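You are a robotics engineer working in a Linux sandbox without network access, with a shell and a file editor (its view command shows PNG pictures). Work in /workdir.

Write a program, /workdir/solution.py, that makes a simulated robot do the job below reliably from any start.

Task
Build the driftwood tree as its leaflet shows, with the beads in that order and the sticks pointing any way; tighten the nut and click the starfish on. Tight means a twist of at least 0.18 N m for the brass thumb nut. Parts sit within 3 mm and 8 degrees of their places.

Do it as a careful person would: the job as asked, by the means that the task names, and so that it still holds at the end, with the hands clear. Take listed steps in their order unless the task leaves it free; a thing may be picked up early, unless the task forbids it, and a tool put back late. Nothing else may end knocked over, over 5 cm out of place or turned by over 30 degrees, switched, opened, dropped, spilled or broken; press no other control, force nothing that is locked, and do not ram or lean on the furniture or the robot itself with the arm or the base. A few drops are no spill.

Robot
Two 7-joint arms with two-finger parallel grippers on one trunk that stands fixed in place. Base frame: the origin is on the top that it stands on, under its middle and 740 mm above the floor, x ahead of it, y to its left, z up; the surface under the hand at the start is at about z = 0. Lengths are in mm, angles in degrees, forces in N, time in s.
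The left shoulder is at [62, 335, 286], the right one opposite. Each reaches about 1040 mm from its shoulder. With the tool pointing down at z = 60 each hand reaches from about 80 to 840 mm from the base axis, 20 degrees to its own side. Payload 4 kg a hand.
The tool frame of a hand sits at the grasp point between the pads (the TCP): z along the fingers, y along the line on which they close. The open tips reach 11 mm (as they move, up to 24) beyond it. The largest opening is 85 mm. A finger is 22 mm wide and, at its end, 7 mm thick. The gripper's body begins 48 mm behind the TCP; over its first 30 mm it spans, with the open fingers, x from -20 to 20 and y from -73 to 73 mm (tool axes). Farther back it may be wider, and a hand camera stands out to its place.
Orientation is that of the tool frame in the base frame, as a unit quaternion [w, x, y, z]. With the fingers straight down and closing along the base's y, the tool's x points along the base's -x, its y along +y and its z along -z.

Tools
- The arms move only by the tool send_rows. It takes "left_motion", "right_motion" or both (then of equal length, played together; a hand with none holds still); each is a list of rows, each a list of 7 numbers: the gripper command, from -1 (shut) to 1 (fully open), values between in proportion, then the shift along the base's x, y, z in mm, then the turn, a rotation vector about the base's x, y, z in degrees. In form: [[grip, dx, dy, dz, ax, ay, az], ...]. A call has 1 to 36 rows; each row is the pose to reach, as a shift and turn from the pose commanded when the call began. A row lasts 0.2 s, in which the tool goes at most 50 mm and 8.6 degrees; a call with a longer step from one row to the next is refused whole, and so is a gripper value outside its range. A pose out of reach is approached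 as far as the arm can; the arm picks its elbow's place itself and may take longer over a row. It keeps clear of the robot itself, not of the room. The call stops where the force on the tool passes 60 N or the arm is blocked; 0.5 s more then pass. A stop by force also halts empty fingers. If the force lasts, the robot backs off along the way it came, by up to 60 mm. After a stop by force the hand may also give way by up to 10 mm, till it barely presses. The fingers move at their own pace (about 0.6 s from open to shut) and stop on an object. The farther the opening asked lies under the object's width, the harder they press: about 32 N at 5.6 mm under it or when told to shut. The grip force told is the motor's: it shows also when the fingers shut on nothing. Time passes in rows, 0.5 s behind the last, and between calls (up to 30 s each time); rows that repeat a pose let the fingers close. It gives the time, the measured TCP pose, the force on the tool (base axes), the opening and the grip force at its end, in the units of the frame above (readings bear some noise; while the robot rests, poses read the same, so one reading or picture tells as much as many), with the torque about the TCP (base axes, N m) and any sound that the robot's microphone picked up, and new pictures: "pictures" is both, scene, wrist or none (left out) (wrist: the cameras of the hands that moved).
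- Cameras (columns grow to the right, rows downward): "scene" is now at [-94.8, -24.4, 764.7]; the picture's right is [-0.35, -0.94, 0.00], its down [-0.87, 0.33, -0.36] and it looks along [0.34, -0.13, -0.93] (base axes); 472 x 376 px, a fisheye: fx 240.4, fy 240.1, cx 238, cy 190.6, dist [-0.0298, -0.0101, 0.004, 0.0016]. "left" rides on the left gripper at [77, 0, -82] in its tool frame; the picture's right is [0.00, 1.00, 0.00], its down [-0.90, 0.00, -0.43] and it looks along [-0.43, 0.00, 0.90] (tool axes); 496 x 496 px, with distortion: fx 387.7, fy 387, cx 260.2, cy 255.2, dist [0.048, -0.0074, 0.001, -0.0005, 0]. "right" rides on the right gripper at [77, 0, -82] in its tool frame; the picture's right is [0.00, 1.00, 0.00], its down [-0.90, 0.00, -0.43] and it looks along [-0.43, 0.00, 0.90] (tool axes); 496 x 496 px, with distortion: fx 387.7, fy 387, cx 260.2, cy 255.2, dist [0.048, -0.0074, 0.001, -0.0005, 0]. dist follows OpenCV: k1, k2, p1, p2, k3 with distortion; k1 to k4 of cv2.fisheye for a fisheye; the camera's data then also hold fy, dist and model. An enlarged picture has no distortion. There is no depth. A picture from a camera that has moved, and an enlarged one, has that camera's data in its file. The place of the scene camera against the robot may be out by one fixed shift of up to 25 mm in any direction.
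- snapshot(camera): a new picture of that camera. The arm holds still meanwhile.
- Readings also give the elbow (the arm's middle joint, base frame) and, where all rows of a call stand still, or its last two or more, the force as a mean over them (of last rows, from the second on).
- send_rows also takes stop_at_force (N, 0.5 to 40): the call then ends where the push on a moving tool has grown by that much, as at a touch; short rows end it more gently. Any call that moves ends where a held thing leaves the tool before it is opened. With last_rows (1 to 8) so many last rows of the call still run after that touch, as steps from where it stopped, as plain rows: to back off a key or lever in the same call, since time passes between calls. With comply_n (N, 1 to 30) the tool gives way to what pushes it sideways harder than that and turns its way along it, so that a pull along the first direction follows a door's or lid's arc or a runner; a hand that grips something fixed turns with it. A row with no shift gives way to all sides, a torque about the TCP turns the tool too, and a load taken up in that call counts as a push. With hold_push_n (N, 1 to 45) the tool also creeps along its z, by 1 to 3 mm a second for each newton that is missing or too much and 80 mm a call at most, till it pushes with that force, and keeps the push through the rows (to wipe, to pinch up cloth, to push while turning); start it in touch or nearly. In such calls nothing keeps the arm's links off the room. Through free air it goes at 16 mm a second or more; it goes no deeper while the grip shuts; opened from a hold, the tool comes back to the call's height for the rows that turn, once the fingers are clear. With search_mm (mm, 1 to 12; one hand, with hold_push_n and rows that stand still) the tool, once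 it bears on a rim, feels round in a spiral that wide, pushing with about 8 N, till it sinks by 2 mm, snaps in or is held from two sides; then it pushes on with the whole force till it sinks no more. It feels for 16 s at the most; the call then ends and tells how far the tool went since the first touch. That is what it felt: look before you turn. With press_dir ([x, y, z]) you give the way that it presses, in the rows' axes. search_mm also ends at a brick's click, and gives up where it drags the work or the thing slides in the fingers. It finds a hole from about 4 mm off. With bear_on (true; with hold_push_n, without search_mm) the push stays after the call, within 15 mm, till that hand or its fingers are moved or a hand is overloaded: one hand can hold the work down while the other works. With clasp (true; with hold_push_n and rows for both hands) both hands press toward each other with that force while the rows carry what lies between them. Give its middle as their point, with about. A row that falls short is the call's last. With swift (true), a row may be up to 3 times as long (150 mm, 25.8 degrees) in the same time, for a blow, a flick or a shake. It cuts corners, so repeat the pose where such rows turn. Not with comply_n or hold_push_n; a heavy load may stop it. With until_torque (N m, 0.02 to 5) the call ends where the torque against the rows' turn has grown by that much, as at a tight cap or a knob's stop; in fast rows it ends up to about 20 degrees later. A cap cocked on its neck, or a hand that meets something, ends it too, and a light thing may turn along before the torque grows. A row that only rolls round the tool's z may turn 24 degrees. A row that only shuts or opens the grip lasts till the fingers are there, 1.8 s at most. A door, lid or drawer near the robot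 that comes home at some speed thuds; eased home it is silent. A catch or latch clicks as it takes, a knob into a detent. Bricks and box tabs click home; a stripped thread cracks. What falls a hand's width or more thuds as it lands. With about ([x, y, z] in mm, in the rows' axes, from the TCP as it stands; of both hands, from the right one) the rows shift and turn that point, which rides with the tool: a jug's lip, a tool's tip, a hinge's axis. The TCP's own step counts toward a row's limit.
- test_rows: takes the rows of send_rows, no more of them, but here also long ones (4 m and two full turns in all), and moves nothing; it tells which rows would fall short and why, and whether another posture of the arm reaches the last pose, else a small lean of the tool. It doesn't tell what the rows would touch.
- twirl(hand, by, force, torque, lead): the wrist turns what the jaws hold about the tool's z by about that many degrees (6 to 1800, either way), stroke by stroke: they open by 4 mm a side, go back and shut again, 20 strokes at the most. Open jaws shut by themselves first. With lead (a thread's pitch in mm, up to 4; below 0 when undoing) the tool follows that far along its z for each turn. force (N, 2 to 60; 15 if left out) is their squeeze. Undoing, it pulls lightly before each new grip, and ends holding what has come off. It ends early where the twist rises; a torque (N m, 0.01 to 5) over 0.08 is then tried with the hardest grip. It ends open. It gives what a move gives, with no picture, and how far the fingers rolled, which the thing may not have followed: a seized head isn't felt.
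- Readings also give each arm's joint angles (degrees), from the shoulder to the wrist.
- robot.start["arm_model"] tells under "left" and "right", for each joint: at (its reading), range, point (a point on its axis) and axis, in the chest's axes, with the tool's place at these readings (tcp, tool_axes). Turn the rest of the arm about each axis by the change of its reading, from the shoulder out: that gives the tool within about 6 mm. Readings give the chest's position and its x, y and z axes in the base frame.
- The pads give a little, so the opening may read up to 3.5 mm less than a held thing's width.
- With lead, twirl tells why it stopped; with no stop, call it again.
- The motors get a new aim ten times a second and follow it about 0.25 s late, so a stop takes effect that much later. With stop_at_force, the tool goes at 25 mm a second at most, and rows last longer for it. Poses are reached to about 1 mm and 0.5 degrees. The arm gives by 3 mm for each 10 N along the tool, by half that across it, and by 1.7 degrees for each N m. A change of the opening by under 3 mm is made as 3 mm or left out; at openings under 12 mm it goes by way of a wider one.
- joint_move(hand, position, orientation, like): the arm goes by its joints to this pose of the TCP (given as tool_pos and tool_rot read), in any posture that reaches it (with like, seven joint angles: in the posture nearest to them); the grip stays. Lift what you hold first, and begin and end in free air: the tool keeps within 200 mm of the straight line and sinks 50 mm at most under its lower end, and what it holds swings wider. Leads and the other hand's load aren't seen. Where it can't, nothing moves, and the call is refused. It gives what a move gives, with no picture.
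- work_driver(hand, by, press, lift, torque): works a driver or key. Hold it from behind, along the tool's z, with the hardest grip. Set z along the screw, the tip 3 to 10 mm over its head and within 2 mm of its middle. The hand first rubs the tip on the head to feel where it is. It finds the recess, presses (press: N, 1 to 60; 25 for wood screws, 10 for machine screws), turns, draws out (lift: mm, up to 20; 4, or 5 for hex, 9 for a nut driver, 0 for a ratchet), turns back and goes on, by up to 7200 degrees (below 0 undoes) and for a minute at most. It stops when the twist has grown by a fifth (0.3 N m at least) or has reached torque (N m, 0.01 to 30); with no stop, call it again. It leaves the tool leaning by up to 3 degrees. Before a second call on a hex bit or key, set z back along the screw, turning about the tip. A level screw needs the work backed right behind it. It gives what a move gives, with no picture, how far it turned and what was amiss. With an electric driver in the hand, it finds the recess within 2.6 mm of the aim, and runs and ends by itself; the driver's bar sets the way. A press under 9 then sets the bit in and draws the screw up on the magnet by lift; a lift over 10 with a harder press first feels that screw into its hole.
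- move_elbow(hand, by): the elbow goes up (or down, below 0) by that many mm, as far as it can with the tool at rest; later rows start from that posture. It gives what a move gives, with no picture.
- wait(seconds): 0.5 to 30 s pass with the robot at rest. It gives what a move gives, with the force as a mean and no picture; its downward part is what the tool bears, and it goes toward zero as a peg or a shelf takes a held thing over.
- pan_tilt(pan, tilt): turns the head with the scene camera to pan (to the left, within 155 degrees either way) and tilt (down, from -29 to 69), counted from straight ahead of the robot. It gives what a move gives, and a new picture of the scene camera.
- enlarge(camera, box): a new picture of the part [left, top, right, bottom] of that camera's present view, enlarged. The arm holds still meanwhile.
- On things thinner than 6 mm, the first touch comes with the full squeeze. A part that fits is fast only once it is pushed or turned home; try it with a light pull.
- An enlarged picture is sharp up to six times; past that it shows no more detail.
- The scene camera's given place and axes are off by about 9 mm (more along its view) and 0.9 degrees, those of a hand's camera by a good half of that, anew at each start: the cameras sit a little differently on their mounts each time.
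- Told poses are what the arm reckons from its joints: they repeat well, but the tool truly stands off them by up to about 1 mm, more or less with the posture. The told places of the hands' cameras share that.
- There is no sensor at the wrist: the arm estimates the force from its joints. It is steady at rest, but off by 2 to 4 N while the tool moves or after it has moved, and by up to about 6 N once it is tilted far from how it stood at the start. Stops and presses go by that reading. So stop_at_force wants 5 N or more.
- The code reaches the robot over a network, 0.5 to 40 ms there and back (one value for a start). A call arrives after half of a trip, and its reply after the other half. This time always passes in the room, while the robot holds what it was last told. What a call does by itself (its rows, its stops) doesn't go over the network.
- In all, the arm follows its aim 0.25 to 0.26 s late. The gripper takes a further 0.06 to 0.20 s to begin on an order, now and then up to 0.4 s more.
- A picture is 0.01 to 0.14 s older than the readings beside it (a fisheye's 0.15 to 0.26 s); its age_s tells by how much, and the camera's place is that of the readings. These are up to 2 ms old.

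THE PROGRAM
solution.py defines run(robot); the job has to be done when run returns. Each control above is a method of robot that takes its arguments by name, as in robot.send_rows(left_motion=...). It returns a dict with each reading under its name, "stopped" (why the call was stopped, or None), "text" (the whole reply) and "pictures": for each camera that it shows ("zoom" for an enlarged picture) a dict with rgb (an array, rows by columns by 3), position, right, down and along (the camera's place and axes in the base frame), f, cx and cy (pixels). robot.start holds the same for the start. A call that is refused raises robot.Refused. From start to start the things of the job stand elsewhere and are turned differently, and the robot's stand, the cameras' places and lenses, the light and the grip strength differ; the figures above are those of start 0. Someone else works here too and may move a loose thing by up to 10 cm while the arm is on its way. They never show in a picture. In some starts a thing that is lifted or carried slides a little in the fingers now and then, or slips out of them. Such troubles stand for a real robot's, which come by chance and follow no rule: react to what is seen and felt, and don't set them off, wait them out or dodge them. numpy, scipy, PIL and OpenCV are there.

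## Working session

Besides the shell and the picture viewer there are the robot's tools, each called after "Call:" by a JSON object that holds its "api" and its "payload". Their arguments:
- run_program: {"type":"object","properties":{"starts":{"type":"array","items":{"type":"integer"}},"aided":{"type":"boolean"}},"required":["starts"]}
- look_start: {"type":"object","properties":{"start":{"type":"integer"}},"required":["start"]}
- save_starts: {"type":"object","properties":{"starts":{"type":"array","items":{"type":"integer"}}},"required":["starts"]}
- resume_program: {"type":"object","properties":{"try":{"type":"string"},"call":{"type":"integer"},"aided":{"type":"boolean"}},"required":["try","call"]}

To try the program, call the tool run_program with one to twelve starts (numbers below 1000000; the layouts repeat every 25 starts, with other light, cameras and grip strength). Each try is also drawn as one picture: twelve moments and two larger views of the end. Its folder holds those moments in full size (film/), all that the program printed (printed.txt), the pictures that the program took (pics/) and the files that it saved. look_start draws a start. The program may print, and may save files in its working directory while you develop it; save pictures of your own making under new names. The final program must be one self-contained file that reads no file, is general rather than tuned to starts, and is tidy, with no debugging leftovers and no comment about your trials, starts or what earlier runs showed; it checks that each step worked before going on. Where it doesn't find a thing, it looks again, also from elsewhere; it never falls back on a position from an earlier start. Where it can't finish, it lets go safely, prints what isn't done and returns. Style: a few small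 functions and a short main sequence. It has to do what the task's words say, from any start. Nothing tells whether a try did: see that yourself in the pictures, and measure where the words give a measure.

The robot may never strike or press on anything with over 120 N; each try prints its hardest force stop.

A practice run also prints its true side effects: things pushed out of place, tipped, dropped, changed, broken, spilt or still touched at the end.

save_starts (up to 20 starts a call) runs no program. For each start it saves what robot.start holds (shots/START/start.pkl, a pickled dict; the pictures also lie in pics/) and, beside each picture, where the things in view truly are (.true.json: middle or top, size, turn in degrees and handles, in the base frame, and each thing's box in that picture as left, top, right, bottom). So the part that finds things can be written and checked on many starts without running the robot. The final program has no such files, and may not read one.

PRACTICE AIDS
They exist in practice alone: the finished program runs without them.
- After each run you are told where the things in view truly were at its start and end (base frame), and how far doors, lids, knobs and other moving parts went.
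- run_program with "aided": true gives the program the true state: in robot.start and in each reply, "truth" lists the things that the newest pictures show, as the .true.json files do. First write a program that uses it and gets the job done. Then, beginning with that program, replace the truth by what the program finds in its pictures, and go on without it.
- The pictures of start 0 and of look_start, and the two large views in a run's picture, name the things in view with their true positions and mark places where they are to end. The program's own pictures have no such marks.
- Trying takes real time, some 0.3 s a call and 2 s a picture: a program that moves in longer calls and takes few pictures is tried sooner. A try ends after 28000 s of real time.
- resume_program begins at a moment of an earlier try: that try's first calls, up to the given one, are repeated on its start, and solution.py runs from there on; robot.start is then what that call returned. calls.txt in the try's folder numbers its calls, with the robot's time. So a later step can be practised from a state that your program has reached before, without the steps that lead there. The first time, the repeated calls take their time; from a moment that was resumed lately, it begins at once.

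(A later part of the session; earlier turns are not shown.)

```bash
cd /workdir && ls runs | tail -8 && grep -n -E "click_on|start_on_rod<click" runs/029_start207/dev.txt | cut -c1-330 | tail -40
```

```text
025_start0
026_start0
027_start0
028_start0
029_start201
029_start203
029_start207
029_start212
752:766 r set_opening<pick<fetch<click_on<persist t 1590.9 [ 358.4 -207.6   69.1] w 48.7 F [-0.6 -0.3  0.2] q [-37  67 -54 101  11  65 119] 
753:767 r move<pick<fetch<click_on<persist t 1591.6 [ 357.2 -208.7   54. ] w 48.7 F [-0.1  0.5  0.8] q [-36  69 -53 101  12  64 119] 
754:768 r move<pick<fetch<click_on<persist t 1593.3 [ 357.3 -208.9   24.8] w 48.7 F [-0.8  0.4  0.7] q [-36  72 -51 100  14  61 120] 
755:769 r set_opening<pick<fetch<click_on<persist t 1594.9 [ 357.3 -209.1   24.6] w 33.2 F [-0.8  0.4  0.6] q [-35  72 -51 100  14  62 120] 
756:770 r move<rise<pick<fetch<click_on t 1597.8 [ 357.1 -209.5  360.3] w 33.2 F [-1.2  0.7  0.2] q [-43  42 -71  84  -8  98 108] 
764:777 r move<locate_rod<click_on<persist t 1612.1 [332.7  -3.3 299.1] w 33.2 F [-0.2  0.5  0.8] q [ 17  20  -2 103 -47  75 -58] 
765:779 r move<start_on_rod<click_on<persist t 1613.0 [344.9 -22.7 273.7] w 33.2 F [0.1 1.4 0.8] q [ 15  23  -1 104 -47  74 -53] 
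766:780 r move<start_on_rod<click_on<persist t 1613.8 [344.6 -22.6 258.9] w 33.2 F [ 0.   1.  -0.1] q [ 14  24  -1 106 -48  72 -52] 
767:781 r move<start_on_rod<click_on<persist t 1615.0 [345.  -22.5 252.6] w 33.2 F [ 0.4  1.2 -0.2] q [ 14  25  -1 106 -48  72 -50] stopped in row 1 (right hand): the force on the tool changed by as much as was asked; the commanded pose now lies on the row's line, as far along as the tool got
768:782 r start_on_rod<click_on<persist t 1622.3 [346.4 -26.6 241.9] w 33.2 F [ 0.1 -0.6  1.5] q [ 13  27  -2 106 -48  73 -48] the right tool went since the first touch: [1.3, -4.4, -10.7] | stopped in row 1 (right hand): it sank and bears again, or is held from two sides; the commanded pose is now the measured one
769:783 r move<click_on<persist t 1623.1 [346.4 -26.9 241. ] w 33.2 F [-0.9 -1.4 14.9] q [ 13  28  -2 106 -48  73 -47] 
817:827 r set_opening<pick<fetch<click_on<persist t 1697.0 [ 355.4 -229.2  359.7] w 85.3 F [-0.1  0.8  0.8] q [-58  40 -76  93 -10  88 103] 
818:828 r move<pick<fetch<click_on<persist t 1699.0 [ 355.7 -228.8  174.3] w 85.3 F [-0.3  0.2  1. ] q [-52  55 -64 107   2  65 111] 
819:830 r move<pick<fetch<click_on<persist t 1700.3 [ 358.7 -227.5   68.8] w 85.3 F [-1.7  0.2 -0.1] q [-46  67 -55 106  11  58 115] 
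820:832 r set_opening<pick<fetch<click_on<persist t 1701.5 [ 358.7 -227.6   68.9] w 49.1 F [-1.6  0.9 -0.2] q [-46  67 -55 106  11  58 115] 
821:833 r move<pick<fetch<click_on<persist t 1702.2 [ 357.9 -229.    54.5] w 49.1 F [-0.1  0.6  0.3] q [-45  68 -54 106  12  57 116] 
822:834 r move<pick<fetch<click_on<persist t 1703.9 [ 357.6 -229.3   24. ] w 49.1 F [0.  0.5 0.1] q [-44  72 -52 106  14  55 116] 
823:835 r set_opening<pick<fetch<click_on<persist t 1705.5 [ 357.6 -229.3   24.2] w 33.2 F [-0.2  0.2  0.2] q [-44  72 -52 106  14  55 116] 
824:836 r move<rise<pick<fetch<click_on t 1708.5 [ 357.4 -229.4  360.5] w 33.2 F [ 0.3  1.1 -0.3] q [-54  41 -74  90  -9  92 104] 
830:841 r move<locate_rod<click_on<persist t 1717.5 [352.3 -23.5 298.5] w 33.2 F [ 0.5 -1.  -1.5] q [ 55  26 -32  98  54  90  48] 
831:843 r move<start_on_rod<click_on<persist t 1718.4 [327.9  -9.  273.9] w 33.2 F [ 1.1 -0.6 -0.4] q [ 59  30 -32  98  54  90  42] 
832:844 r move<start_on_rod<click_on<persist t 1719.2 [327.6  -8.3 259.2] w 33.2 F [ 0.3 -1.  -2. ] q [ 59  31 -32 100  54  89  40] 
833:845 r move<start_on_rod<click_on<persist t 1720.4 [327.6  -8.5 252.5] w 33.2 F [ 0.  -0.8  0.7] q [ 59  31 -32 100  54  88  40] stopped in row 1 (right hand): the force on the tool changed by as much as was asked; the commanded pose now lies on the row's line, as far along as the tool got
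834:846 r start_on_rod<click_on<persist t 1726.7 [324.1  -5.2 241.5] w 33.2 F [ 0.3 -1.3  0.2] q [ 61  33 -31 100  55  89  37] the right tool went since the first touch: [-3.8, 3.2, -10.7] | stopped in row 1 (right hand): it sank and bears again, or is held from two sides; the commanded pose is now the measured one
835:847 r move<click_on<persist t 1727.4 [324.   -5.1 241.1] w 33.2 F [ 0.3 -2.4 13.7] q [ 61  34 -31 100  55  89  37] 
882:890 r set_opening<pick<fetch<click_on<persist t 1798.3 [ 500.5 -290.7  360.2] w 85.3 F [-0.3  0.9 -0.9] q [-54  35 -52  82 -23  82 101] 
883:891 r move<pick<fetch<click_on<persist t 1800.2 [ 500.5 -290.6  174.6] w 85.3 F [0.7 1.3 1.4] q [-52  50 -46  96 -17  59 114] 
884:893 r move<pick<fetch<click_on<persist t 1801.6 [ 502.6 -289.7   68.6] w 85.3 F [ 0.9  0.1 -0.3] q [-49  62 -42  98 -14  49 121] 
885:895 r set_opening<pick<fetch<click_on<persist t 1802.8 [ 503.2 -290.1   69.1] w 49.1 F [ 0.6  1.2 -0.4] q [-49  62 -42  98 -14  49 121] 
886:896 r move<pick<fetch<click_on<persist t 1803.5 [ 500.4 -290.7   54.5] w 49.1 F [0.5 2.5 2.2] q [-49  63 -41  98 -14  48 122] 
887:897 r move<pick<fetch<click_on<persist t 1805.2 [ 501.1 -290.7   24.1] w 49.1 F [ 1.3  1.5 -0.2] q [-49  67 -40  98 -12  45 123] 
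888:898 r set_opening<pick<fetch<click_on<persist t 1806.8 [ 500.9 -290.7   24.1] w 33.2 F [1.3 1.5 0.1] q [-49  67 -40  98 -12  45 123] 
889:899 r move<rise<pick<fetch<click_on t 1809.9 [ 500.6 -290.4  360.3] w 33.2 F [ 0.4  0.5 -0.2] q [-54  35 -51  82 -23  82 102] 
894:903 r move<locate_rod<click_on<persist t 1817.7 [352.8 -11.9 298.6] w 32.8 F [ 0.9 -1.4 -1. ] q [ 10  14 -74 124  74  59  68] 
895:905 r move<start_on_rod<click_on<persist t 1818.6 [323.7 -17.6 273.6] w 32.8 F [ 2.2  0.5 -0.5] q [ 19  16 -72 128  76  63  58] 
896:906 r move<start_on_rod<click_on<persist t 1819.3 [323.8 -17.1 259.3] w 32.8 F [ 1.9 -0.1 -0.4] q [ 22  19 -70 130  79  64  54] 
897:907 r move<start_on_rod<click_on<persist t 1820.7 [324.  -16.9 251. ] w 32.8 F [ 1.3 -0.4  0.5] q [ 24  20 -68 131  81  65  51] stopped in row 1 (right hand): the force on the tool changed by as much as was asked; the commanded pose now lies on the row's line, as far along as the tool got
898:908 r start_on_rod<click_on<persist t 1838.6 [319.7 -17.9 241.7] w 32.8 F [ 5.6 -3.9  9.7] q [ 28  21 -66 133  84  66  46] the right tool went since the first touch: [-3.3, -0.8, -2.4]
899:909 r move<click_on<persist t 1839.4 [320.8 -18.3 239.7] w 32.8 F [ 8.6 -5.1 18.9] q [ 30  22 -65 134  85  67  44] heard: snap
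900:910 r move<click_on<persist t 1840.4 [317.8 -17.8 241.1] w 32.8 F [ 3.9 -1.7 -2.6] q [ 27  20 -66 133  83  64  47] 
```

```bash
cd /workdir && for r in 201 212 203; do echo == $r; grep -E "tighten|click_on" runs/029_start$r/dev.txt | grep -v -E "pick<|park<" | cut -c1-300 | tail -32; done
```

```text
== 201
407 r hop<swing<go<_go<tighten t 651.5 [174.   51.3 360.1] w 41.3 F [-0.2  1.4  0.7] q [ 42  16 -42  82  10  86 -23] 
408 r set_opening<tighten<persist t 652.1 [173.9  51.1 360.3] w 41.3 F [-0.3  1.3  0.5] q [ 42  16 -42  82  10  86 -23] 
409 r move<tighten<persist t 653.3 [149.    7.7 287.4] w 41.3 F [0.  0.7 1.4] q [ 39  11 -42 101   8  71 -23] 
411 r move<tighten<persist t 654.4 [174.4  49.9 257.1] w 41.3 F [1.6 1.2 2.4] q [ 43  20 -40  97  13  68 -26] 
412 r move<tighten<persist t 656.0 [174.5  50.1 228.9] w 41.3 F [2.8 0.4 1. ] q [ 44  21 -39 101  15  63 -28] 
413 r twirl<tighten<persist t 714.7 [173.3  51.4 228. ] w 39.2 F [ 0.8 -0.3  0. ] q [ 50  20 -30 100  11  63 -24] fingers rolled: 720.0 | strokes: 6
414 r move<tighten<persist t 715.4 [173.9  49.9 229.5] w 39.2 F [ 0.8 -0.2  0.8] q [ 50  20 -30 101  11  62 -24] 
415 r twirl<tighten<persist t 773.9 [173.   51.  228.9] w 39.2 F [0.  0.4 1.3] q [ 52  19 -28 101  10  62 -24] fingers rolled: 720.0 | strokes: 6
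416 r move<tighten<persist t 774.6 [174.4  50.3 228.7] w 39.2 F [0.  0.2 0.8] q [ 52  19 -28 101  10  62 -23] 
417 r twirl<tighten<persist t 833.4 [173.3  50.7 227.9] w 39.2 F [0.2 1.8 1.1] q [ 52  20 -28 101   9  62 -23] fingers rolled: 720.0 | strokes: 6
418 r move<tighten<persist t 834.1 [174.6  50.3 230.2] w 39.2 F [0.3 1.  1.1] q [ 52  19 -28 101  10  62 -23] 
419 r twirl<tighten<persist t 846.1 [173.4  51.1 230.1] w 39.2 F [1.1 0.7 0.9] q [ 54  19 -25 101   8  62 -36] fingers rolled: 2.0 | strokes: 2 | stopped: the twist at the wrist rose to the torque asked for
420 r twirl<tighten<persist t 857.6 [173.6  51.1 230. ] w 39.2 F [1.5 0.5 0.4] q [ 55  18 -24 101   8  62 -41] fingers rolled: 2.0 | strokes: 2 | stopped: the twist at the wrist rose to the torque asked for
421 r move<rise<tighten<persist t 859.1 [173.1  51.2 360.7] w 39.2 F [0.5 0.4 0.9] q [ 54  13 -24  83   5  85 -38] 
435 r move<lay_down<fetch<click_on<persist t 881.1 [410.2  20.2  48.7] w 32.7 F [0.5 1.  0.5] q [44 43 -1 95  1 42 29] 
436 r move<lay_down<fetch<click_on<persist t 882.6 [409.6  19.7  24. ] w 32.7 F [-1.5  2.   1.2] q [44 46 -1 96  2 38 29] 
437 r set_opening<let_go<lay_down<fetch<click_on t 883.7 [409.5  19.6  24. ] w 49.1 F [-1.3  2.   1.2] q [44 46 -1 96  2 38 29] 
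438 r move<rise<lay_down<fetch<click_on t 886.6 [410.2  20.  360. ] w 49.1 F [0.7 0.1 0.1] q [44 26 -2 64  1 91 29] 
457 l move<locate_rod<click_on<persist t 921.7 [161.7  43.4 298.5] w 33.2 F [ 3.1 -0.6  0.9] q [ -8  19 -48 113 -31  75 -57] 
459 l move<start_on_rod<click_on<persist t 922.6 [189.5  60.4 274.1] w 33.2 F [ 1.4 -1.5 -0.1] q [ -9  23 -46 112 -27  73 -54] 
460 l move<start_on_rod<click_on<persist t 923.3 [189.5  59.9 258.2] w 33.2 F [1.4 0.6 2.1] q [ -8  25 -45 114 -27  70 -53] 
461 l move<start_on_rod<click_on<persist t 924.3 [187.5  59.4 246.8] w 33.2 F [ 0.5 -2.8  3.1] q [ -8  27 -46 115 -26  68 -53] 
462 l move<click_on<persist t 925.6 [186.9  59.3 242.2] w 33.2 F [ 0.1 -2.4  1.5] q [ -8  28 -46 115 -26  67 -53] heard: snap | stopped in row 1 (left hand): the force on the tool changed by as much as was asked; the commanded pose now lies on the row's line, as far along as the tool got
463 l move<click_on<persist t 926.5 [189.3  59.9 242.5] w 33.2 F [3.  1.6 1. ] q [ -8  27 -45 115 -26  67 -53] stopped in row 1 (left hand): the force on the tool changed by as much as was asked; the commanded pose now lies on the row's line, as far along as the tool got
464 l set_opening<click_on<persist t 928.0 [189.1  59.8 242.5] w 70.5 F [1.4 0.  0.8] q [ -8  27 -45 115 -26  68 -53] 
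465 l move<click_on<persist t 928.9 [221.1  78.3 277. ] w 70.5 F [ 1.8  0.1 -0.7] q [-11  25 -44 108 -24  77 -53] 
466 l move<rise<click_on<persist t 930.0 [221.   78.3 360.1] w 70.5 F [ 2.4  0.1 -0.1] q [-14  18 -46  99 -28  91 -58] 
== 212
528 r set_opening<tighten<persist t 881.0 [ 194.  -411.3  360. ] w 41.2 F [0.2 0.4 1.1] q [-28 -22   2 113   1  89  45] 
529 r move<tighten<persist t 882.1 [ 145.6 -424.7  287.4] w 41.2 F [-1.2  1.6  0.8] q [-30 -26  10 128   4  78  53] 
531 r move<tighten<persist t 883.1 [ 193.4 -411.6  256.9] w 41.2 F [-1.2 -0.2  0.1] q [-28 -18   2 131   1  68  45] 
532 r move<tighten<persist t 884.8 [ 193.6 -411.7  229.2] w 41.2 F [-1.4  1.7  0.8] q [-28 -16   3 135   1  61  45] 
533 r twirl<tighten<persist t 936.7 [ 194.4 -410.7  228.1] w 40.5 F [0.  1.1 1.1] q [ -89  -22  -36  134  -15   65 -104] fingers rolled: 720.0 | strokes: 5
534 r move<tighten<persist t 942.0 [ 193.4 -411.9  229.2] w 40.5 F [-0.6  0.8 -1. ] q [-170  -69  -27  135  -27  110 -175] right hand out of reach, approached as far as the arm can: row 24 (row 24: the arm would meet the robot's body; short by 0.0 mm and 6.0 degrees)
535 r twirl<tighten<persist t 1010.8 [ 193.5 -410.8  227.4] w 40.5 F [-0.2  1.3 -0.2] q [-90 -24 -36 135 -16  65 -82] fingers rolled: 720.0 | strokes: 6
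536 r move<tighten<persist t 1015.9 [ 193.6 -411.7  229.2] w 40.5 F [-0.4  0.8 -0.1] q [-41 -16  -6 135  -2  62  52] 
537 r twirl<tighten<persist t 1067.1 [ 193.9 -411.1  227.4] w 40.5 F [-1.9  0.1 -0.8] q [ -89  -22  -36  134  -15   65 -104] fingers rolled: 720.0 | strokes: 5
538 r move<tighten<persist t 1072.9 [ 193.7 -411.7  229.3] w 40.5 F [ 0.4  0.8 -1.2] q [-37 -16  -3 135  -1  62  49] 
539 r twirl<tighten<persist t 1085.1 [ 193.4 -411.   229.3] w 39.2 F [-1.   0.6  0.2] q [-40 -16  -5 135  -2  62  34] fingers rolled: 2.0 | strokes: 2 | stopped: the twist at the wrist rose to the torque asked for
540 r twirl<tighten<persist t 1096.7 [ 193.5 -410.9  229.2] w 39.2 F [-1.4  0.9 -0.6] q [-41 -17  -6 135  -2  62  28] fingers rolled: 1.0 | strokes: 2 | stopped: the twist at the wrist rose to the torque asked for
541 r move<rise<tighten<persist t 1098.2 [ 192.9 -410.6  359.7] w 39.2 F [-0.2  1.   0.1] q [-41 -22  -5 113  -2  89  28] 
592 r move<lay_down<fetch<click_on<persist t 1193.8 [411.3 -99.9  50.3] w 33.2 F [-1.3 -0.2  0.2] q [ 15  43 -25 102  19  47 146] 
593 r move<lay_down<fetch<click_on<persist t 1195.3 [411.9 -99.8  26. ] w 33.2 F [-1.4  0.8 -0.7] q [ 16  46 -24 102  21  44 145] 
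594 r set_opening<let_go<lay_down<fetch<click_on t 1196.2 [411.9 -99.8  26. ] w 49.2 F [-1.3  0.9 -0.6] q [ 16  46 -24 102  21  44 145] 
595 r move<rise<lay_down<fetch<click_on t 1199.3 [410.7 -99.5 360.1] w 49.2 F [-1.7  1.1  0. ] q [ 11  24 -34  71   9  96 153] 
611 l move<locate_rod<click_on<persist t 1234.2 [ 189.7 -426.1  299.3] w 33.2 F [-1.2 -0.6 -1.5] q [  58   48  -21   56  -27   50 -116] 
613 l move<start_on_rod<click_on<persist t 1235.2 [ 201.8 -393.3  273.5] w 33.2 F [-4.  -1.9  0.1] q [  53   46  -24   66  -29   45 -109] 
614 l move<start_on_rod<click_on<persist t 1235.9 [ 202.4 -394.3  258.9] w 33.2 F [-3.5 -0.6  0.1] q [  52   47  -24   67  -30   43 -108] 
615 l move<start_on_rod<click_on<persist t 1236.9 [ 201.2 -394.6  251.4] w 33.2 F [-3.4  0.8  6.7] q [  52   47  -25   68  -30   42 -106] 
616 l start_on_rod<click_on<persist t 1240.4 [ 201.5 -397.2  241.9] w 33.2 F [-2.2 -1.2  1.7] q [  53   48  -24   68  -30   41 -106] the left tool went since the first touch: [-0.1, -2.7, -9.3] | stopped in row 1 (left hand): it sank and bears again, or is held from two sides; the commanded pose is 
617 l move<click_on<persist t 1241.2 [ 201.4 -397.7  241.4] w 33.2 F [-2.3  1.   8.7] q [  52   48  -24   68  -30   40 -106] 
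712 r move<locate_rod<click_on<persist t 1423.7 [ 200.2 -400.3  298.2] w 33.2 F [ 2.3  2.2 -0.2] q [ 39 -34  87 123  -8  83 -62] 
714 r move<start_on_rod<click_on<persist t 1424.7 [ 189.8 -423.4  273.9] w 33.2 F [ 1.6  2.1 -0.4] q [ 42 -37  94 122  -3  81 -61] 
715 r move<start_on_rod<click_on<persist t 1425.4 [ 190.  -423.7  258.8] w 33.2 F [ 1.4  1.4 -0.6] q [ 44 -39  96 124  -1  79 -61] 
716 r move<start_on_rod<click_on<persist t 1426.5 [ 190.  -424.9  247.2] w 33.2 F [-1.3 -2.1  0.8] q [ 45 -40  98 124   0  77 -61] 
717 r move<click_on<persist t 1427.7 [ 189.9 -426.   242.3] w 33.2 F [ 0.5 -1.6 -0.9] q [ 46 -41  99 124   0  76 -60] heard: snap | stopped in row 1 (right hand): the force on the tool changed by as much as was asked; the commanded pose now lies on the row's line, as far along as the tool got
718 r move<click_on<persist t 1428.7 [ 189.4 -425.3  242.1] w 33.2 F [-1.9 -1.1 -4.4] q [ 46 -40  99 125   0  76 -60] stopped in row 1 (right hand): the force on the tool changed by as much as was asked; the commanded pose now lies on the row's line, as far along as the tool got
719 r set_opening<click_on<persist t 1430.2 [ 189.3 -425.3  242.1] w 70.5 F [ 0.7  1.8 -2.9] q [ 46 -40  99 125   0  76 -60] 
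720 r move<click_on<persist t 1431.2 [ 180.6 -458.6  276.6] w 70.5 F [ 1.4  2.4 -1.1] q [ 44 -40  97 116   0  86 -60] 
721 r move<rise<click_on<persist t 1432.3 [ 181.  -458.8  360.8] w 70.5 F [ 3.2  1.8 -3.5] q [ 38 -33  89 107  -7  99 -62] 
== 203
401 r hop<swing<go<_go<tighten t 629.5 [324.1 -62.2 360.2] w 42.6 F [-0.3 -0.7  2.4] q [43  9 -3 87  0 84 14] 
402 r set_opening<tighten<persist t 630.2 [324.5 -62.8 359.9] w 42.6 F [-0.5 -0.3  2.7] q [43  9 -3 87  0 84 15] 
403 r move<tighten<persist t 631.3 [ 299.5 -106.6  286.8] w 42.6 F [0.6 0.5 1.4] q [ 40   5  -2 106   0  70  17] 
405 r move<tighten<persist t 632.3 [324.7 -61.5 256.7] w 42.6 F [ 0.7 -2.   2.8] q [ 42  13  -4 102   1  66  14] 
406 r move<tighten<persist t 634.0 [324.3 -62.1 229.1] w 42.6 F [-0.6  0.5  2.5] q [ 42  14  -4 105   1  61  14] 
407 r twirl<tighten<persist t 683.3 [324.6 -62.1 227.9] w 40.7 F [0.4 1.1 1.4] q [  54   14   11  106   -3   60 -162] fingers rolled: 720.0 | strokes: 5
408 r move<tighten<persist t 686.7 [324.2 -62.7 228.4] w 40.7 F [-2.  1.  1.] q [  90   74  126  107  -61  118 -176] right hand out of reach, approached as far as the arm can: row 13 (row 13: joint 6, 7 at its end (1 is at the shoulder); short by 1.0 mm and 4.0 degrees)
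409 r twirl<tighten<persist t 754.8 [324.9 -62.  226.6] w 40.3 F [-2.2  2.1  1.8] q [ 88  20  57 107 -19  63 -50] fingers rolled: 720.0 | strokes: 6
410 r move<tighten<persist t 757.9 [323.9 -61.9 229.6] w 40.3 F [0.1 0.  0.6] q [ 74  15  36 106 -10  61  26] 
411 r twirl<tighten<persist t 810.4 [324.8 -62.4 228.2] w 40.7 F [-0.9 -0.1  0.8] q [  85   18   52  107  -17   63 -146] fingers rolled: 720.0 | strokes: 5
412 r move<tighten<persist t 816.1 [323.9 -62.2 229.6] w 40.7 F [ 0.  -0.7  1.6] q [ 57  14  15 106  -4  60  19] 
413 r twirl<tighten<persist t 827.8 [324.4 -62.2 229.7] w 40.3 F [ 0.4 -0.2  3. ] q [ 58  14  16 106  -4  61  10] fingers rolled: 1.0 | strokes: 2 | stopped: the twist at the wrist rose to the torque asked for
414 r twirl<tighten<persist t 839.2 [324.4 -62.2 229.7] w 39.9 F [1.9 1.1 0.8] q [ 58  14  15 106  -4  61   7] fingers rolled: 1.0 | strokes: 2 | stopped: the twist at the wrist rose to the torque asked for
415 r move<rise<tighten<persist t 840.8 [324.3 -62.5 360.6] w 39.9 F [0.8 0.2 0.9] q [57  8 14 88 -2 84  4] 
430 r move<lay_down<fetch<click_on<persist t 869.5 [ 499.5 -369.7   48.5] w 33.1 F [-0.4 -1.1 -0.5] q [-31  46 -40 106  41  44 -62] 
431 r move<lay_down<fetch<click_on<persist t 871.0 [ 499.7 -369.9   24.4] w 33.1 F [-0.1 -0.9  3.8] q [-29  48 -37 106  44  41 -63] 
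432 r set_opening<let_go<lay_down<fetch<click_on t 871.9 [ 499.6 -369.9   24.3] w 49.0 F [-0.8 -0.6  2. ] q [-29  48 -37 106  44  41 -63] 
433 r move<rise<lay_down<fetch<click_on t 875.0 [ 499.6 -369.5  360.2] w 49.0 F [0.8 0.6 2.5] q [-39  26 -55  74  21  90 -44] 
449 l move<locate_rod<click_on<persist t 907.7 [316.5 -74.4 298.9] w 33.1 F [ 1.  -2.4  0.5] q [  4  27 -37  99 -37  59 -77] 
451 l move<start_on_rod<click_on<persist t 908.7 [333.2 -46.2 273.4] w 33.1 F [ 0.8 -0.7  0.9] q [  0  29 -36 101 -37  59 -72] 
452 l move<start_on_rod<click_on<persist t 909.4 [332.8 -46.7 258.8] w 32.7 F [ 1.5 -0.9  0.2] q [  0  30 -36 102 -37  57 -70] 
453 l move<start_on_rod<click_on<persist t 910.4 [332.2 -48.1 246.8] w 32.7 F [-1.1 -6.2  0.7] q [  1  31 -36 103 -37  55 -69] 
454 l move<click_on<persist t 911.7 [332.3 -48.3 244.3] w 32.7 F [ 0.6 -5.6  0.6] q [  0  32 -37 103 -36  54 -70] heard: snap | stopped in row 1 (left hand): the force on the tool changed by as much as was asked; the commanded pose now lies on the row's line, as far along as the tool got
455 l move<click_on<persist t 912.7 [334.4 -46.2 245.7] w 32.3 F [ 3.4  0.6 -0.5] q [  0  32 -36 103 -36  55 -70] stopped in row 1 (left hand): the force on the tool changed by as much as was asked; the commanded pose now lies on the row's line, as far along as the tool got
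456 l set_opening<click_on<persist t 913.8 [333.4 -46.4 245.3] w 70.7 F [ 2.3 -1.6  0.2] q [  0  32 -36 103 -36  54 -69] 
457 l move<click_on<persist t 914.8 [351.5 -13.7 279. ] w 70.7 F [ 1.5 -2.  -0.1] q [ -4  29 -36 100 -35  63 -70] 
458 l move<rise<click_on<persist t 915.9 [350.8 -15.  359.7] w 70.7 F [ 0.5 -1.6  1.1] q [ -5  23 -36  91 -35  74 -78] 
```

```bash
cd /workdir && ls -t dev/*.py | head -20; ls runs/027_start0 runs/017_start0 runs/028_start0; cat $(ls -t dev/x*.py dev/e*.py 2>/dev/null | head -1); sed -n 505,520p runs/027_start0/calls.txt | cut -c1-200; cat dev/t_plan.py
```

```text
dev/t_x.py
dev/x_star5.py
dev/t_plan.py
dev/x_star4.py
dev/x_star3.py
dev/x_star2.py
dev/x_star1.py
dev/x_star0.py
dev/x_nut2.py
dev/x_nut.py
dev/wrap.py
dev/t_len.py
dev/t_find2.py
dev/x_jm.py
dev/t_hole.py
dev/lm.py
dev/t_cal.py
dev/t_table.py
dev/t_find.py
dev/col.py
runs/017_start0:
calls.txt
dev.txt
film
film.png
log.pkl
pics
printed.txt
solution.py
state.pkl

runs/027_start0:
calls.txt
dev.txt
film
film.png
log.pkl
pics
printed.txt
solution.py
state.pkl

runs/028_start0:
calls.txt
dev.txt
film
film.png
log.pkl
pics
printed.txt
solution.py
def say(r): print(r['time'],r.get('heard'),(r['stopped'] or '')[:60],r[H+'_wrist_force'],r[H+'_tool_pos'])
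def tr(robot): return [(x['centre'],x['yaw'],x['tilt']) for x in robot.snapshot(camera=H)['truth'] if 'starf' in x['name'] or 'foot' in x['name']]
def run(robot):
    global H
    bench=load_state(robot); hand=bench.hands[1]; hand.grip=-1.; H='right'
    for f,d in ((6,1),(28,-2),(38,-2),(6,1),(10,1),(15,1),(25,1)):
        r=hand.send(np.outer(np.arange(1,9),[0,0,d,0,0,0]),stop_at_force=f); print(f*d,end=' '); say(r); print(tr(robot))
505 991.4 s joint_move
506 993.4 s joint_move
507 995.7 s joint_move
508 995.7 s enlarge
509 995.7 s snapshot
510 996.9 s send_rows
511 996.9 s enlarge
512 997.8 s send_rows
513 998.5 s send_rows
514 998.5 s enlarge
515 998.6 s snapshot
516 1000.5 s send_rows
517 1000.5 s snapshot
518 1000.6 s enlarge
519 1001.8 s send_rows
520 1001.8 s snapshot
# offline planning run on true layouts with an ideal robot: t_plan.py [layouts]
import sys,glob,json,pickle,time; sys.path.insert(0,'/workdir/dev')
exec(''.join(open(f).read() for f in sorted(glob.glob('/workdir/dev/src/[a-y]_*.py'))))
def dbg(*a): pass
def tname(n): return n.replace(' driftwood','').replace(' sea glass','').replace('brass thumb ','').replace(' topper','')
def truth(n):
    T={}
    for f in glob.glob(f'/workdir/shots/{n}/pics/*.true.json'):
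        for x in json.load(open(f))['things']: T[tname(x['name'])+(str(x['centre']) if 'palm' in x['name'] else '')]=x
    for f in glob.glob(f'/workdir/runs/00[89]_start{100+n}/log.pkl'):
        for k,x in pickle.load(open(f,'rb'))[-1][1].items(): T.setdefault(tname(k),x)
    return T
class Fake:
    class Refused(Exception): pass
    def __init__(s):
        s.st={}; s.calls=0
        for n,sd in(('left',1),('right',-1)):
            p=np.array([330,sd*560,460.]); a=attitude(sd*20,25); j=e=solve_arm(sd,p-310*a[:,2],a,np.array(0.)); s.st[n]=dict(p=p,a=a,j=j,e=e,w=85,sd=sd,sw=0.)
        s.start=s.reply()
    def reply(s):
        r=dict(stopped=None,text='',time=0); s.calls+=1
        for n,x in s.st.items():
            r.update({n+'_tool_rot':np.roll(Rotation.from_matrix(x['a']).as_quat(),1),n+'_tool_pos':x['p'],n+'_joint angles':x['j'],n+'_wrist_force':[0,0,0],n+'_gripper_width':x['w'],n+'_elbow':x['e']})
        return r
    def joint_move(s,hand,position,orientation,like):
        x=s.st[hand]; x['p']=np.array(position); x['a']=Rotation.from_quat(np.roll(orientation,-1)).as_matrix()
        sw=np.arange(-180,180,1.); j=e=solve_arm(x['sd'],x['p']-310*x['a'][:,2],x['a'],sw); i=np.argmin(abs(j-like)[:,3:].max(-1)); x['j'],x['sw']=np.array(like),sw[i]
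        return s.reply()
    def send_rows(s,**k):
        n='left' if 'left_motion' in k else 'right'; row=np.array(k[n+'_motion'][-1]); x=s.st[n]
        x['p']=x['p']+row[1:4]; x['a']=Rotation.from_rotvec(row[4:],degrees=True).as_matrix()@x['a']
        x['j']=solve_arm(x['sd'],x['p']-310*x['a'][:,2],x['a'],np.array(x['sw'])); x['w']=max((row[0]+1)*42.5,s.width)
        return s.reply()
    width=0
def setup(n):
    T=truth(n); xy=lambda k:np.array(T[k]['centre'][:2]); R=Fake(); b=Bench(R); lf='driftwood tree leaflet'
    b.scenery=ROBOT+[Block(corners(xy(lf),T[lf]['yaw'],420,193*(1-k/10)),265*(k+1)/10) for k in range(10)]+[Block(corners(xy(k),0,T[k]['size'][0],T[k]['size'][1]),90) for k in T if 'palm' in k]
    b.foot=Place(xy('stone foot'),T['stone foot']['yaw']); b.loose={p:(Place(xy(p.name),T[p.name]['yaw']) if p is not STAR else Place(xy(p.name)+15*unit(T[p.name]['yaw']+90),T[p.name]['yaw']+90)) for p in ORDER if p.name in T}
    top=np.zeros((MAP_CELLS,)*2,bool); c0,c1=map_cells(np.array([20,-820])),map_cells(np.array([760,460])); top[c0[0]:c1[0],c0[1]:c1[1]]=True; b.edge=Block(~top,0)
    return R,b
sight_part=lambda hand,part,place:(place.xy,0)
sight_rod=lambda hand,xy,half:(None,xy)
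find_rings=lambda v,c,r:c[:2]
tops_the_tree=lambda *a:True
Hand.look=lambda *a:None
if __name__=='__main__':
  go0=Bench.go; log=[]
  def go(s,st): log.append(st); return go0(s,st)
  Bench.go=go
  for n in map(int,sys.argv[1:]) if sys.argv[1:] else range(25):
    R,b=setup(n); out=[]; t0=time.time()
    for p in ORDER:
        if p not in b.loose: out.append('?'); b.fitted[p]=0; continue
        R.width=p.width-2; log.clear()
        try: h=fetch(b,p); st=rod_stance(b,h,p); b.go(st); h.load=None; b.fitted[p]=st.heading; ok=''
        except Setback as e:
            ok='**'+str(e)[:12]+'**'; b.fitted[p]=0; b.loose.pop(p,None)
            for h in b.hands: h.load=None
        out.append((log[-1].hand.name[0] if len(log)==2 and not ok else '/'.join('%s%d:%.0f'%(s.hand.name[0],s.tilt,s.cost) for s in log))+ok)
    print(n,' '.join(out),'%ds'%(time.time()-t0),R.calls,flush=True)
```

```bash
cd /workdir && cat dev/x_star4.py; tail -30 runs/027_start0/dev.txt | cut -c1-200; tail -12 runs/027_start0/printed.txt | cut -c1-200; sed -n 515,535p runs/027_start0/calls.txt
```

```text
def say(r): print(r['time'],[l for l in r['text'].split('\n') if not l.startswith(('left_','right_','chest','head','time'))],r[H+'_wrist_force'],[k for k in r if not k.startswith(('left_','right_','chest','head','time','text','pict','stopped','truth'))])
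def tr(robot): return [(x['centre'],x['yaw'],x['tilt']) for x in robot.snapshot(camera=H)['truth'] if 'starf' in x['name']]
def run(robot):
    global H
    bench=load_state(robot); bench.hands[1].set_opening(85); bench.survey(); print(bench.loose,bench.foot)
    hand=fetch(bench,STAR); H=hand.name; point=hand.load.point; print(hand.opening)
    c=lambda: hand.position+hand.axes@(point+np.array([0,0,10])@attitude(0,50))
    hand.look(c(),40)
    B=ready_hold(STAR)[2]
    st=rod_stance(bench,hand,STAR); print(st.cost,st.heading)
    bench.go(st); hand.look(c(),40); print(tr(robot))
    hand.move(st.position+at_height(-30*unit(st.heading),60)); v=hand.look(at_height(bench.foot.xy,ROD_TOP),22); xy=find_rod_tip(v,bench.foot.xy,14); print(xy)
    bench.foot=Place(xy,bench.foot.heading); P=at_height(xy,211)-hand.aim[1]@B; save_state(bench)
    hand.move(P+30*UP); hand.move(P+20*UP); hand.look(c(),40); print(tr(robot))
    for k in range(3):
        r=hand.send(np.outer(np.arange(1,9),[0,0,-3,0,0,0]),stop_at_force=(7,12,20)[k]); say(r); print((hand.position+hand.axes@B).round(1),tr(robot)); hand.look(c(),40)
33 r set_opening<pick<fetch t 957.6 [221.1  69.4  25.3] w 33.3 F [-2.2  0.4 -0.7] q [  46   72  -60  141  126   92 -148] 
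34 r move<rise<pick<fetch t 960.5 [221.2  69.6 359.7] w 33.3 F [-1.8 -0.1 -2.2] q [  13   37 -113  115   75   85  -96] 
   stance right cost 0.9 head 0.0 tilt 41.7 [431.5 170.   25.7] [ 59  33 -24  68  55  78 -90]
35 r hop<swing<go<_go<lay_down t 963.4 [331.2 188.1 333.5] w 33.3 F [-2.7 -1.1 -0.5] q [ 26  45 -86  81  68  79 -92] 
36 r hop<swing<go<_go<lay_down t 965.4 [438.4 235.5 293.4] w 33.3 F [-2.5 -1.7 -2.1] q [ 43  49 -55  58  64  80 -92] 
37 r hop<swing<go<_go<lay_down t 967.5 [431.7 170.  360.3] w 33.3 F [-1.7  0.2 -1.1] q [ 59  33 -24  68  55  78 -89] 
38 r move<lay_down<fetch t 970.2 [431.3 170.2  49.9] w 33.3 F [-1.3 -0.7  0. ] q [  64   55  -12   89   75   51 -128] 
39 r move<lay_down<fetch t 971.7 [431.4 169.8  25.5] w 33.3 F [-0.6 -0.3  1.5] q [  64   58  -12   89   77   50 -131] 
40 r set_opening<let_go<lay_down<fetch t 972.8 [431.4 169.6  25.5] w 48.8 F [-0.5 -0.5  1.3] q [  64   58  -12   89   77   50 -131] 
41 r move<rise<lay_down<fetch t 975.9 [431.6 170.1 360.5] w 48.8 F [-1.9 -1.1 -1.2] q [ 60  33 -22  68  54  77 -88] 
   stance right cost 0.6 head 0.0 tilt 50 [429.3 169.5  24.4] [ 61  33 -25  75  65  78 -99]
42 r hop<swing<go<_go<pick t 977.2 [429.1 169.6 360.1] w 48.8 F [-1.4  0.  -1.8] q [ 61  33 -24  75  65  77 -99] 
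43 r set_opening<pick<fetch t 978.3 [429.1 169.5 360.1] w 85.1 F [-1.3  0.  -1.8] q [ 61  33 -24  75  65  77 -99] 
44 r move<pick<fetch t 980.2 [429.4 169.8 174.5] w 85.1 F [-1.7  0.4  0.4] q [  64   45  -19   90   76   64 -125] 
46 r move<pick<fetch t 981.6 [428.6 170.9  69.4] w 85.1 F [-1.2 -0.1 -0.9] q [  66   56  -15   92   84   59 -138] 
48 r set_opening<pick<fetch t 982.7 [428.9 170.4  69.1] w 49.3 F [-1.2 -0.3 -1.4] q [  66   56  -15   92   84   59 -138] 
49 r move<pick<fetch t 983.5 [428.8 169.6  54.8] w 49.3 F [-2.3 -0.2 -1.2] q [  67   57  -14   92   85   59 -140] 
50 r move<pick<fetch t 985.2 [429.3 169.1  23.9] w 49.3 F [-2.  -0.6  1.1] q [  66   61  -14   91   88   58 -143] 
51 r set_opening<pick<fetch t 986.1 [429.7 169.1  25. ] w 33.3 F [-2.4 -0.9  0.1] q [  66   61  -14   91   88   58 -143] 
52 r move<rise<pick<fetch t 989.0 [429.7 169.1 360.5] w 33.3 F [-1.8  0.9 -2.6] q [ 62  33 -23  75  64  76 -98] 
   stance right cost 0.3 head 315.0 tilt -47 [317.6 -66.6 237.8] [-25  29 -60  92 -22  83 -75]
54 r hop<swing<go<_go t 991.4 [457.5  54.1 458.9] w 33.3 F [-1.5 -1.4 -1.7] q [ 34  18 -32  67  34  78 -89] 
55 r hop<swing<go<_go t 993.4 [413.5 -12.3 416.2] w 33.3 F [ 0.  -1.3 -1.4] q [  3  18 -49  73   9  81 -83] 
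56 r hop<swing<go<_go t 995.7 [317.7 -66.4 359.7] w 33.3 F [ 0.9 -0.4 -0.2] q [-23  29 -56  91 -22  84 -73] 
58 r move t 996.9 [295.6 -45.4 297.9] w 33.3 F [-1.  -0.9 -0.4] q [-20  32 -56 100 -21  72 -70] 
60 r move t 997.8 [318.2 -68.4 268. ] w 33.3 F [-0.8 -0.4  0.4] q [-21  36 -53 100 -18  71 -67] 
61 r move t 998.5 [318.7 -68.7 257.3] w 33.3 F [-0.4  0.3  0.3] q [-20  37 -52 101 -18  70 -66] 
63 r  t 1000.5 [318.5 -68.1 244.2] w 33.3 F [-1.6  1.4  2. ] q [-20  38 -52 102 -18  68 -65] stopped in row 7 (right hand): the force on the tool changed by as much as was asked; the commanded pose no
65 r  t 1001.8 [318.5 -68.1 244.2] w 33.3 F [-1.4  1.4  0. ] q [-20  38 -51 102 -18  68 -65] stopped in row 3 (right hand): the force on the tool changed by as much as was asked; the commanded pose no
67 r  t 1003.2 [318.9 -68.2 243.1] w 33.3 F [-0.5  0.8  0.7] q [-19  38 -51 102 -18  68 -65] heard: snap | stopped in row 4 (right hand): the force on the tool changed by as much as was asked; the com
{Part(name='starfish', tint=(0.7, -0.59), length=80, width=35, height=24): Place(xy=array([225.57470356,  74.38922405]), heading=np.float64(45.55134378230634))} Place(xy=array([306.41242899, -55.45204
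33.3
0.3284970731792838 315.0
[([305.0, -55.0, 363.0], 51.0, 0)]
[307.40702728 -57.15467227]
[([306.0, -57.0, 261.0], 51.0, 0)]
1000.5 ["right joints allow a turn about the tool's z of: [130.0, -330.0]", "stopped in row 7 (right hand): the force on the tool changed by as much as was asked; the commanded pose now lies on the ro
[307.2 -56.9 217.4] [([306.0, -57.0, 248.0], 51.0, 0)]
1001.8 ["right joints allow a turn about the tool's z of: [130.0, -330.0]", "stopped in row 3 (right hand): the force on the tool changed by as much as was asked; the commanded pose now lies on the ro
[307.2 -56.9 217.4] [([306.0, -57.0, 248.0], 51.0, 0)]
1003.2 ["right joints allow a turn about the tool's z of: [130.0, -330.0]", 'heard: snap', "stopped in row 4 (right hand): the force on the tool changed by as much as was asked; the commanded pose now
[307.5 -56.9 216.4] [([306.0, -57.0, 247.0], 51.0, 0)]
515 998.6 s snapshot
516 1000.5 s send_rows
517 1000.5 s snapshot
518 1000.6 s enlarge
519 1001.8 s send_rows
520 1001.8 s snapshot
521 1001.8 s enlarge
522 1003.2 s send_rows
523 1003.2 s snapshot
524 1003.2 s enlarge
```

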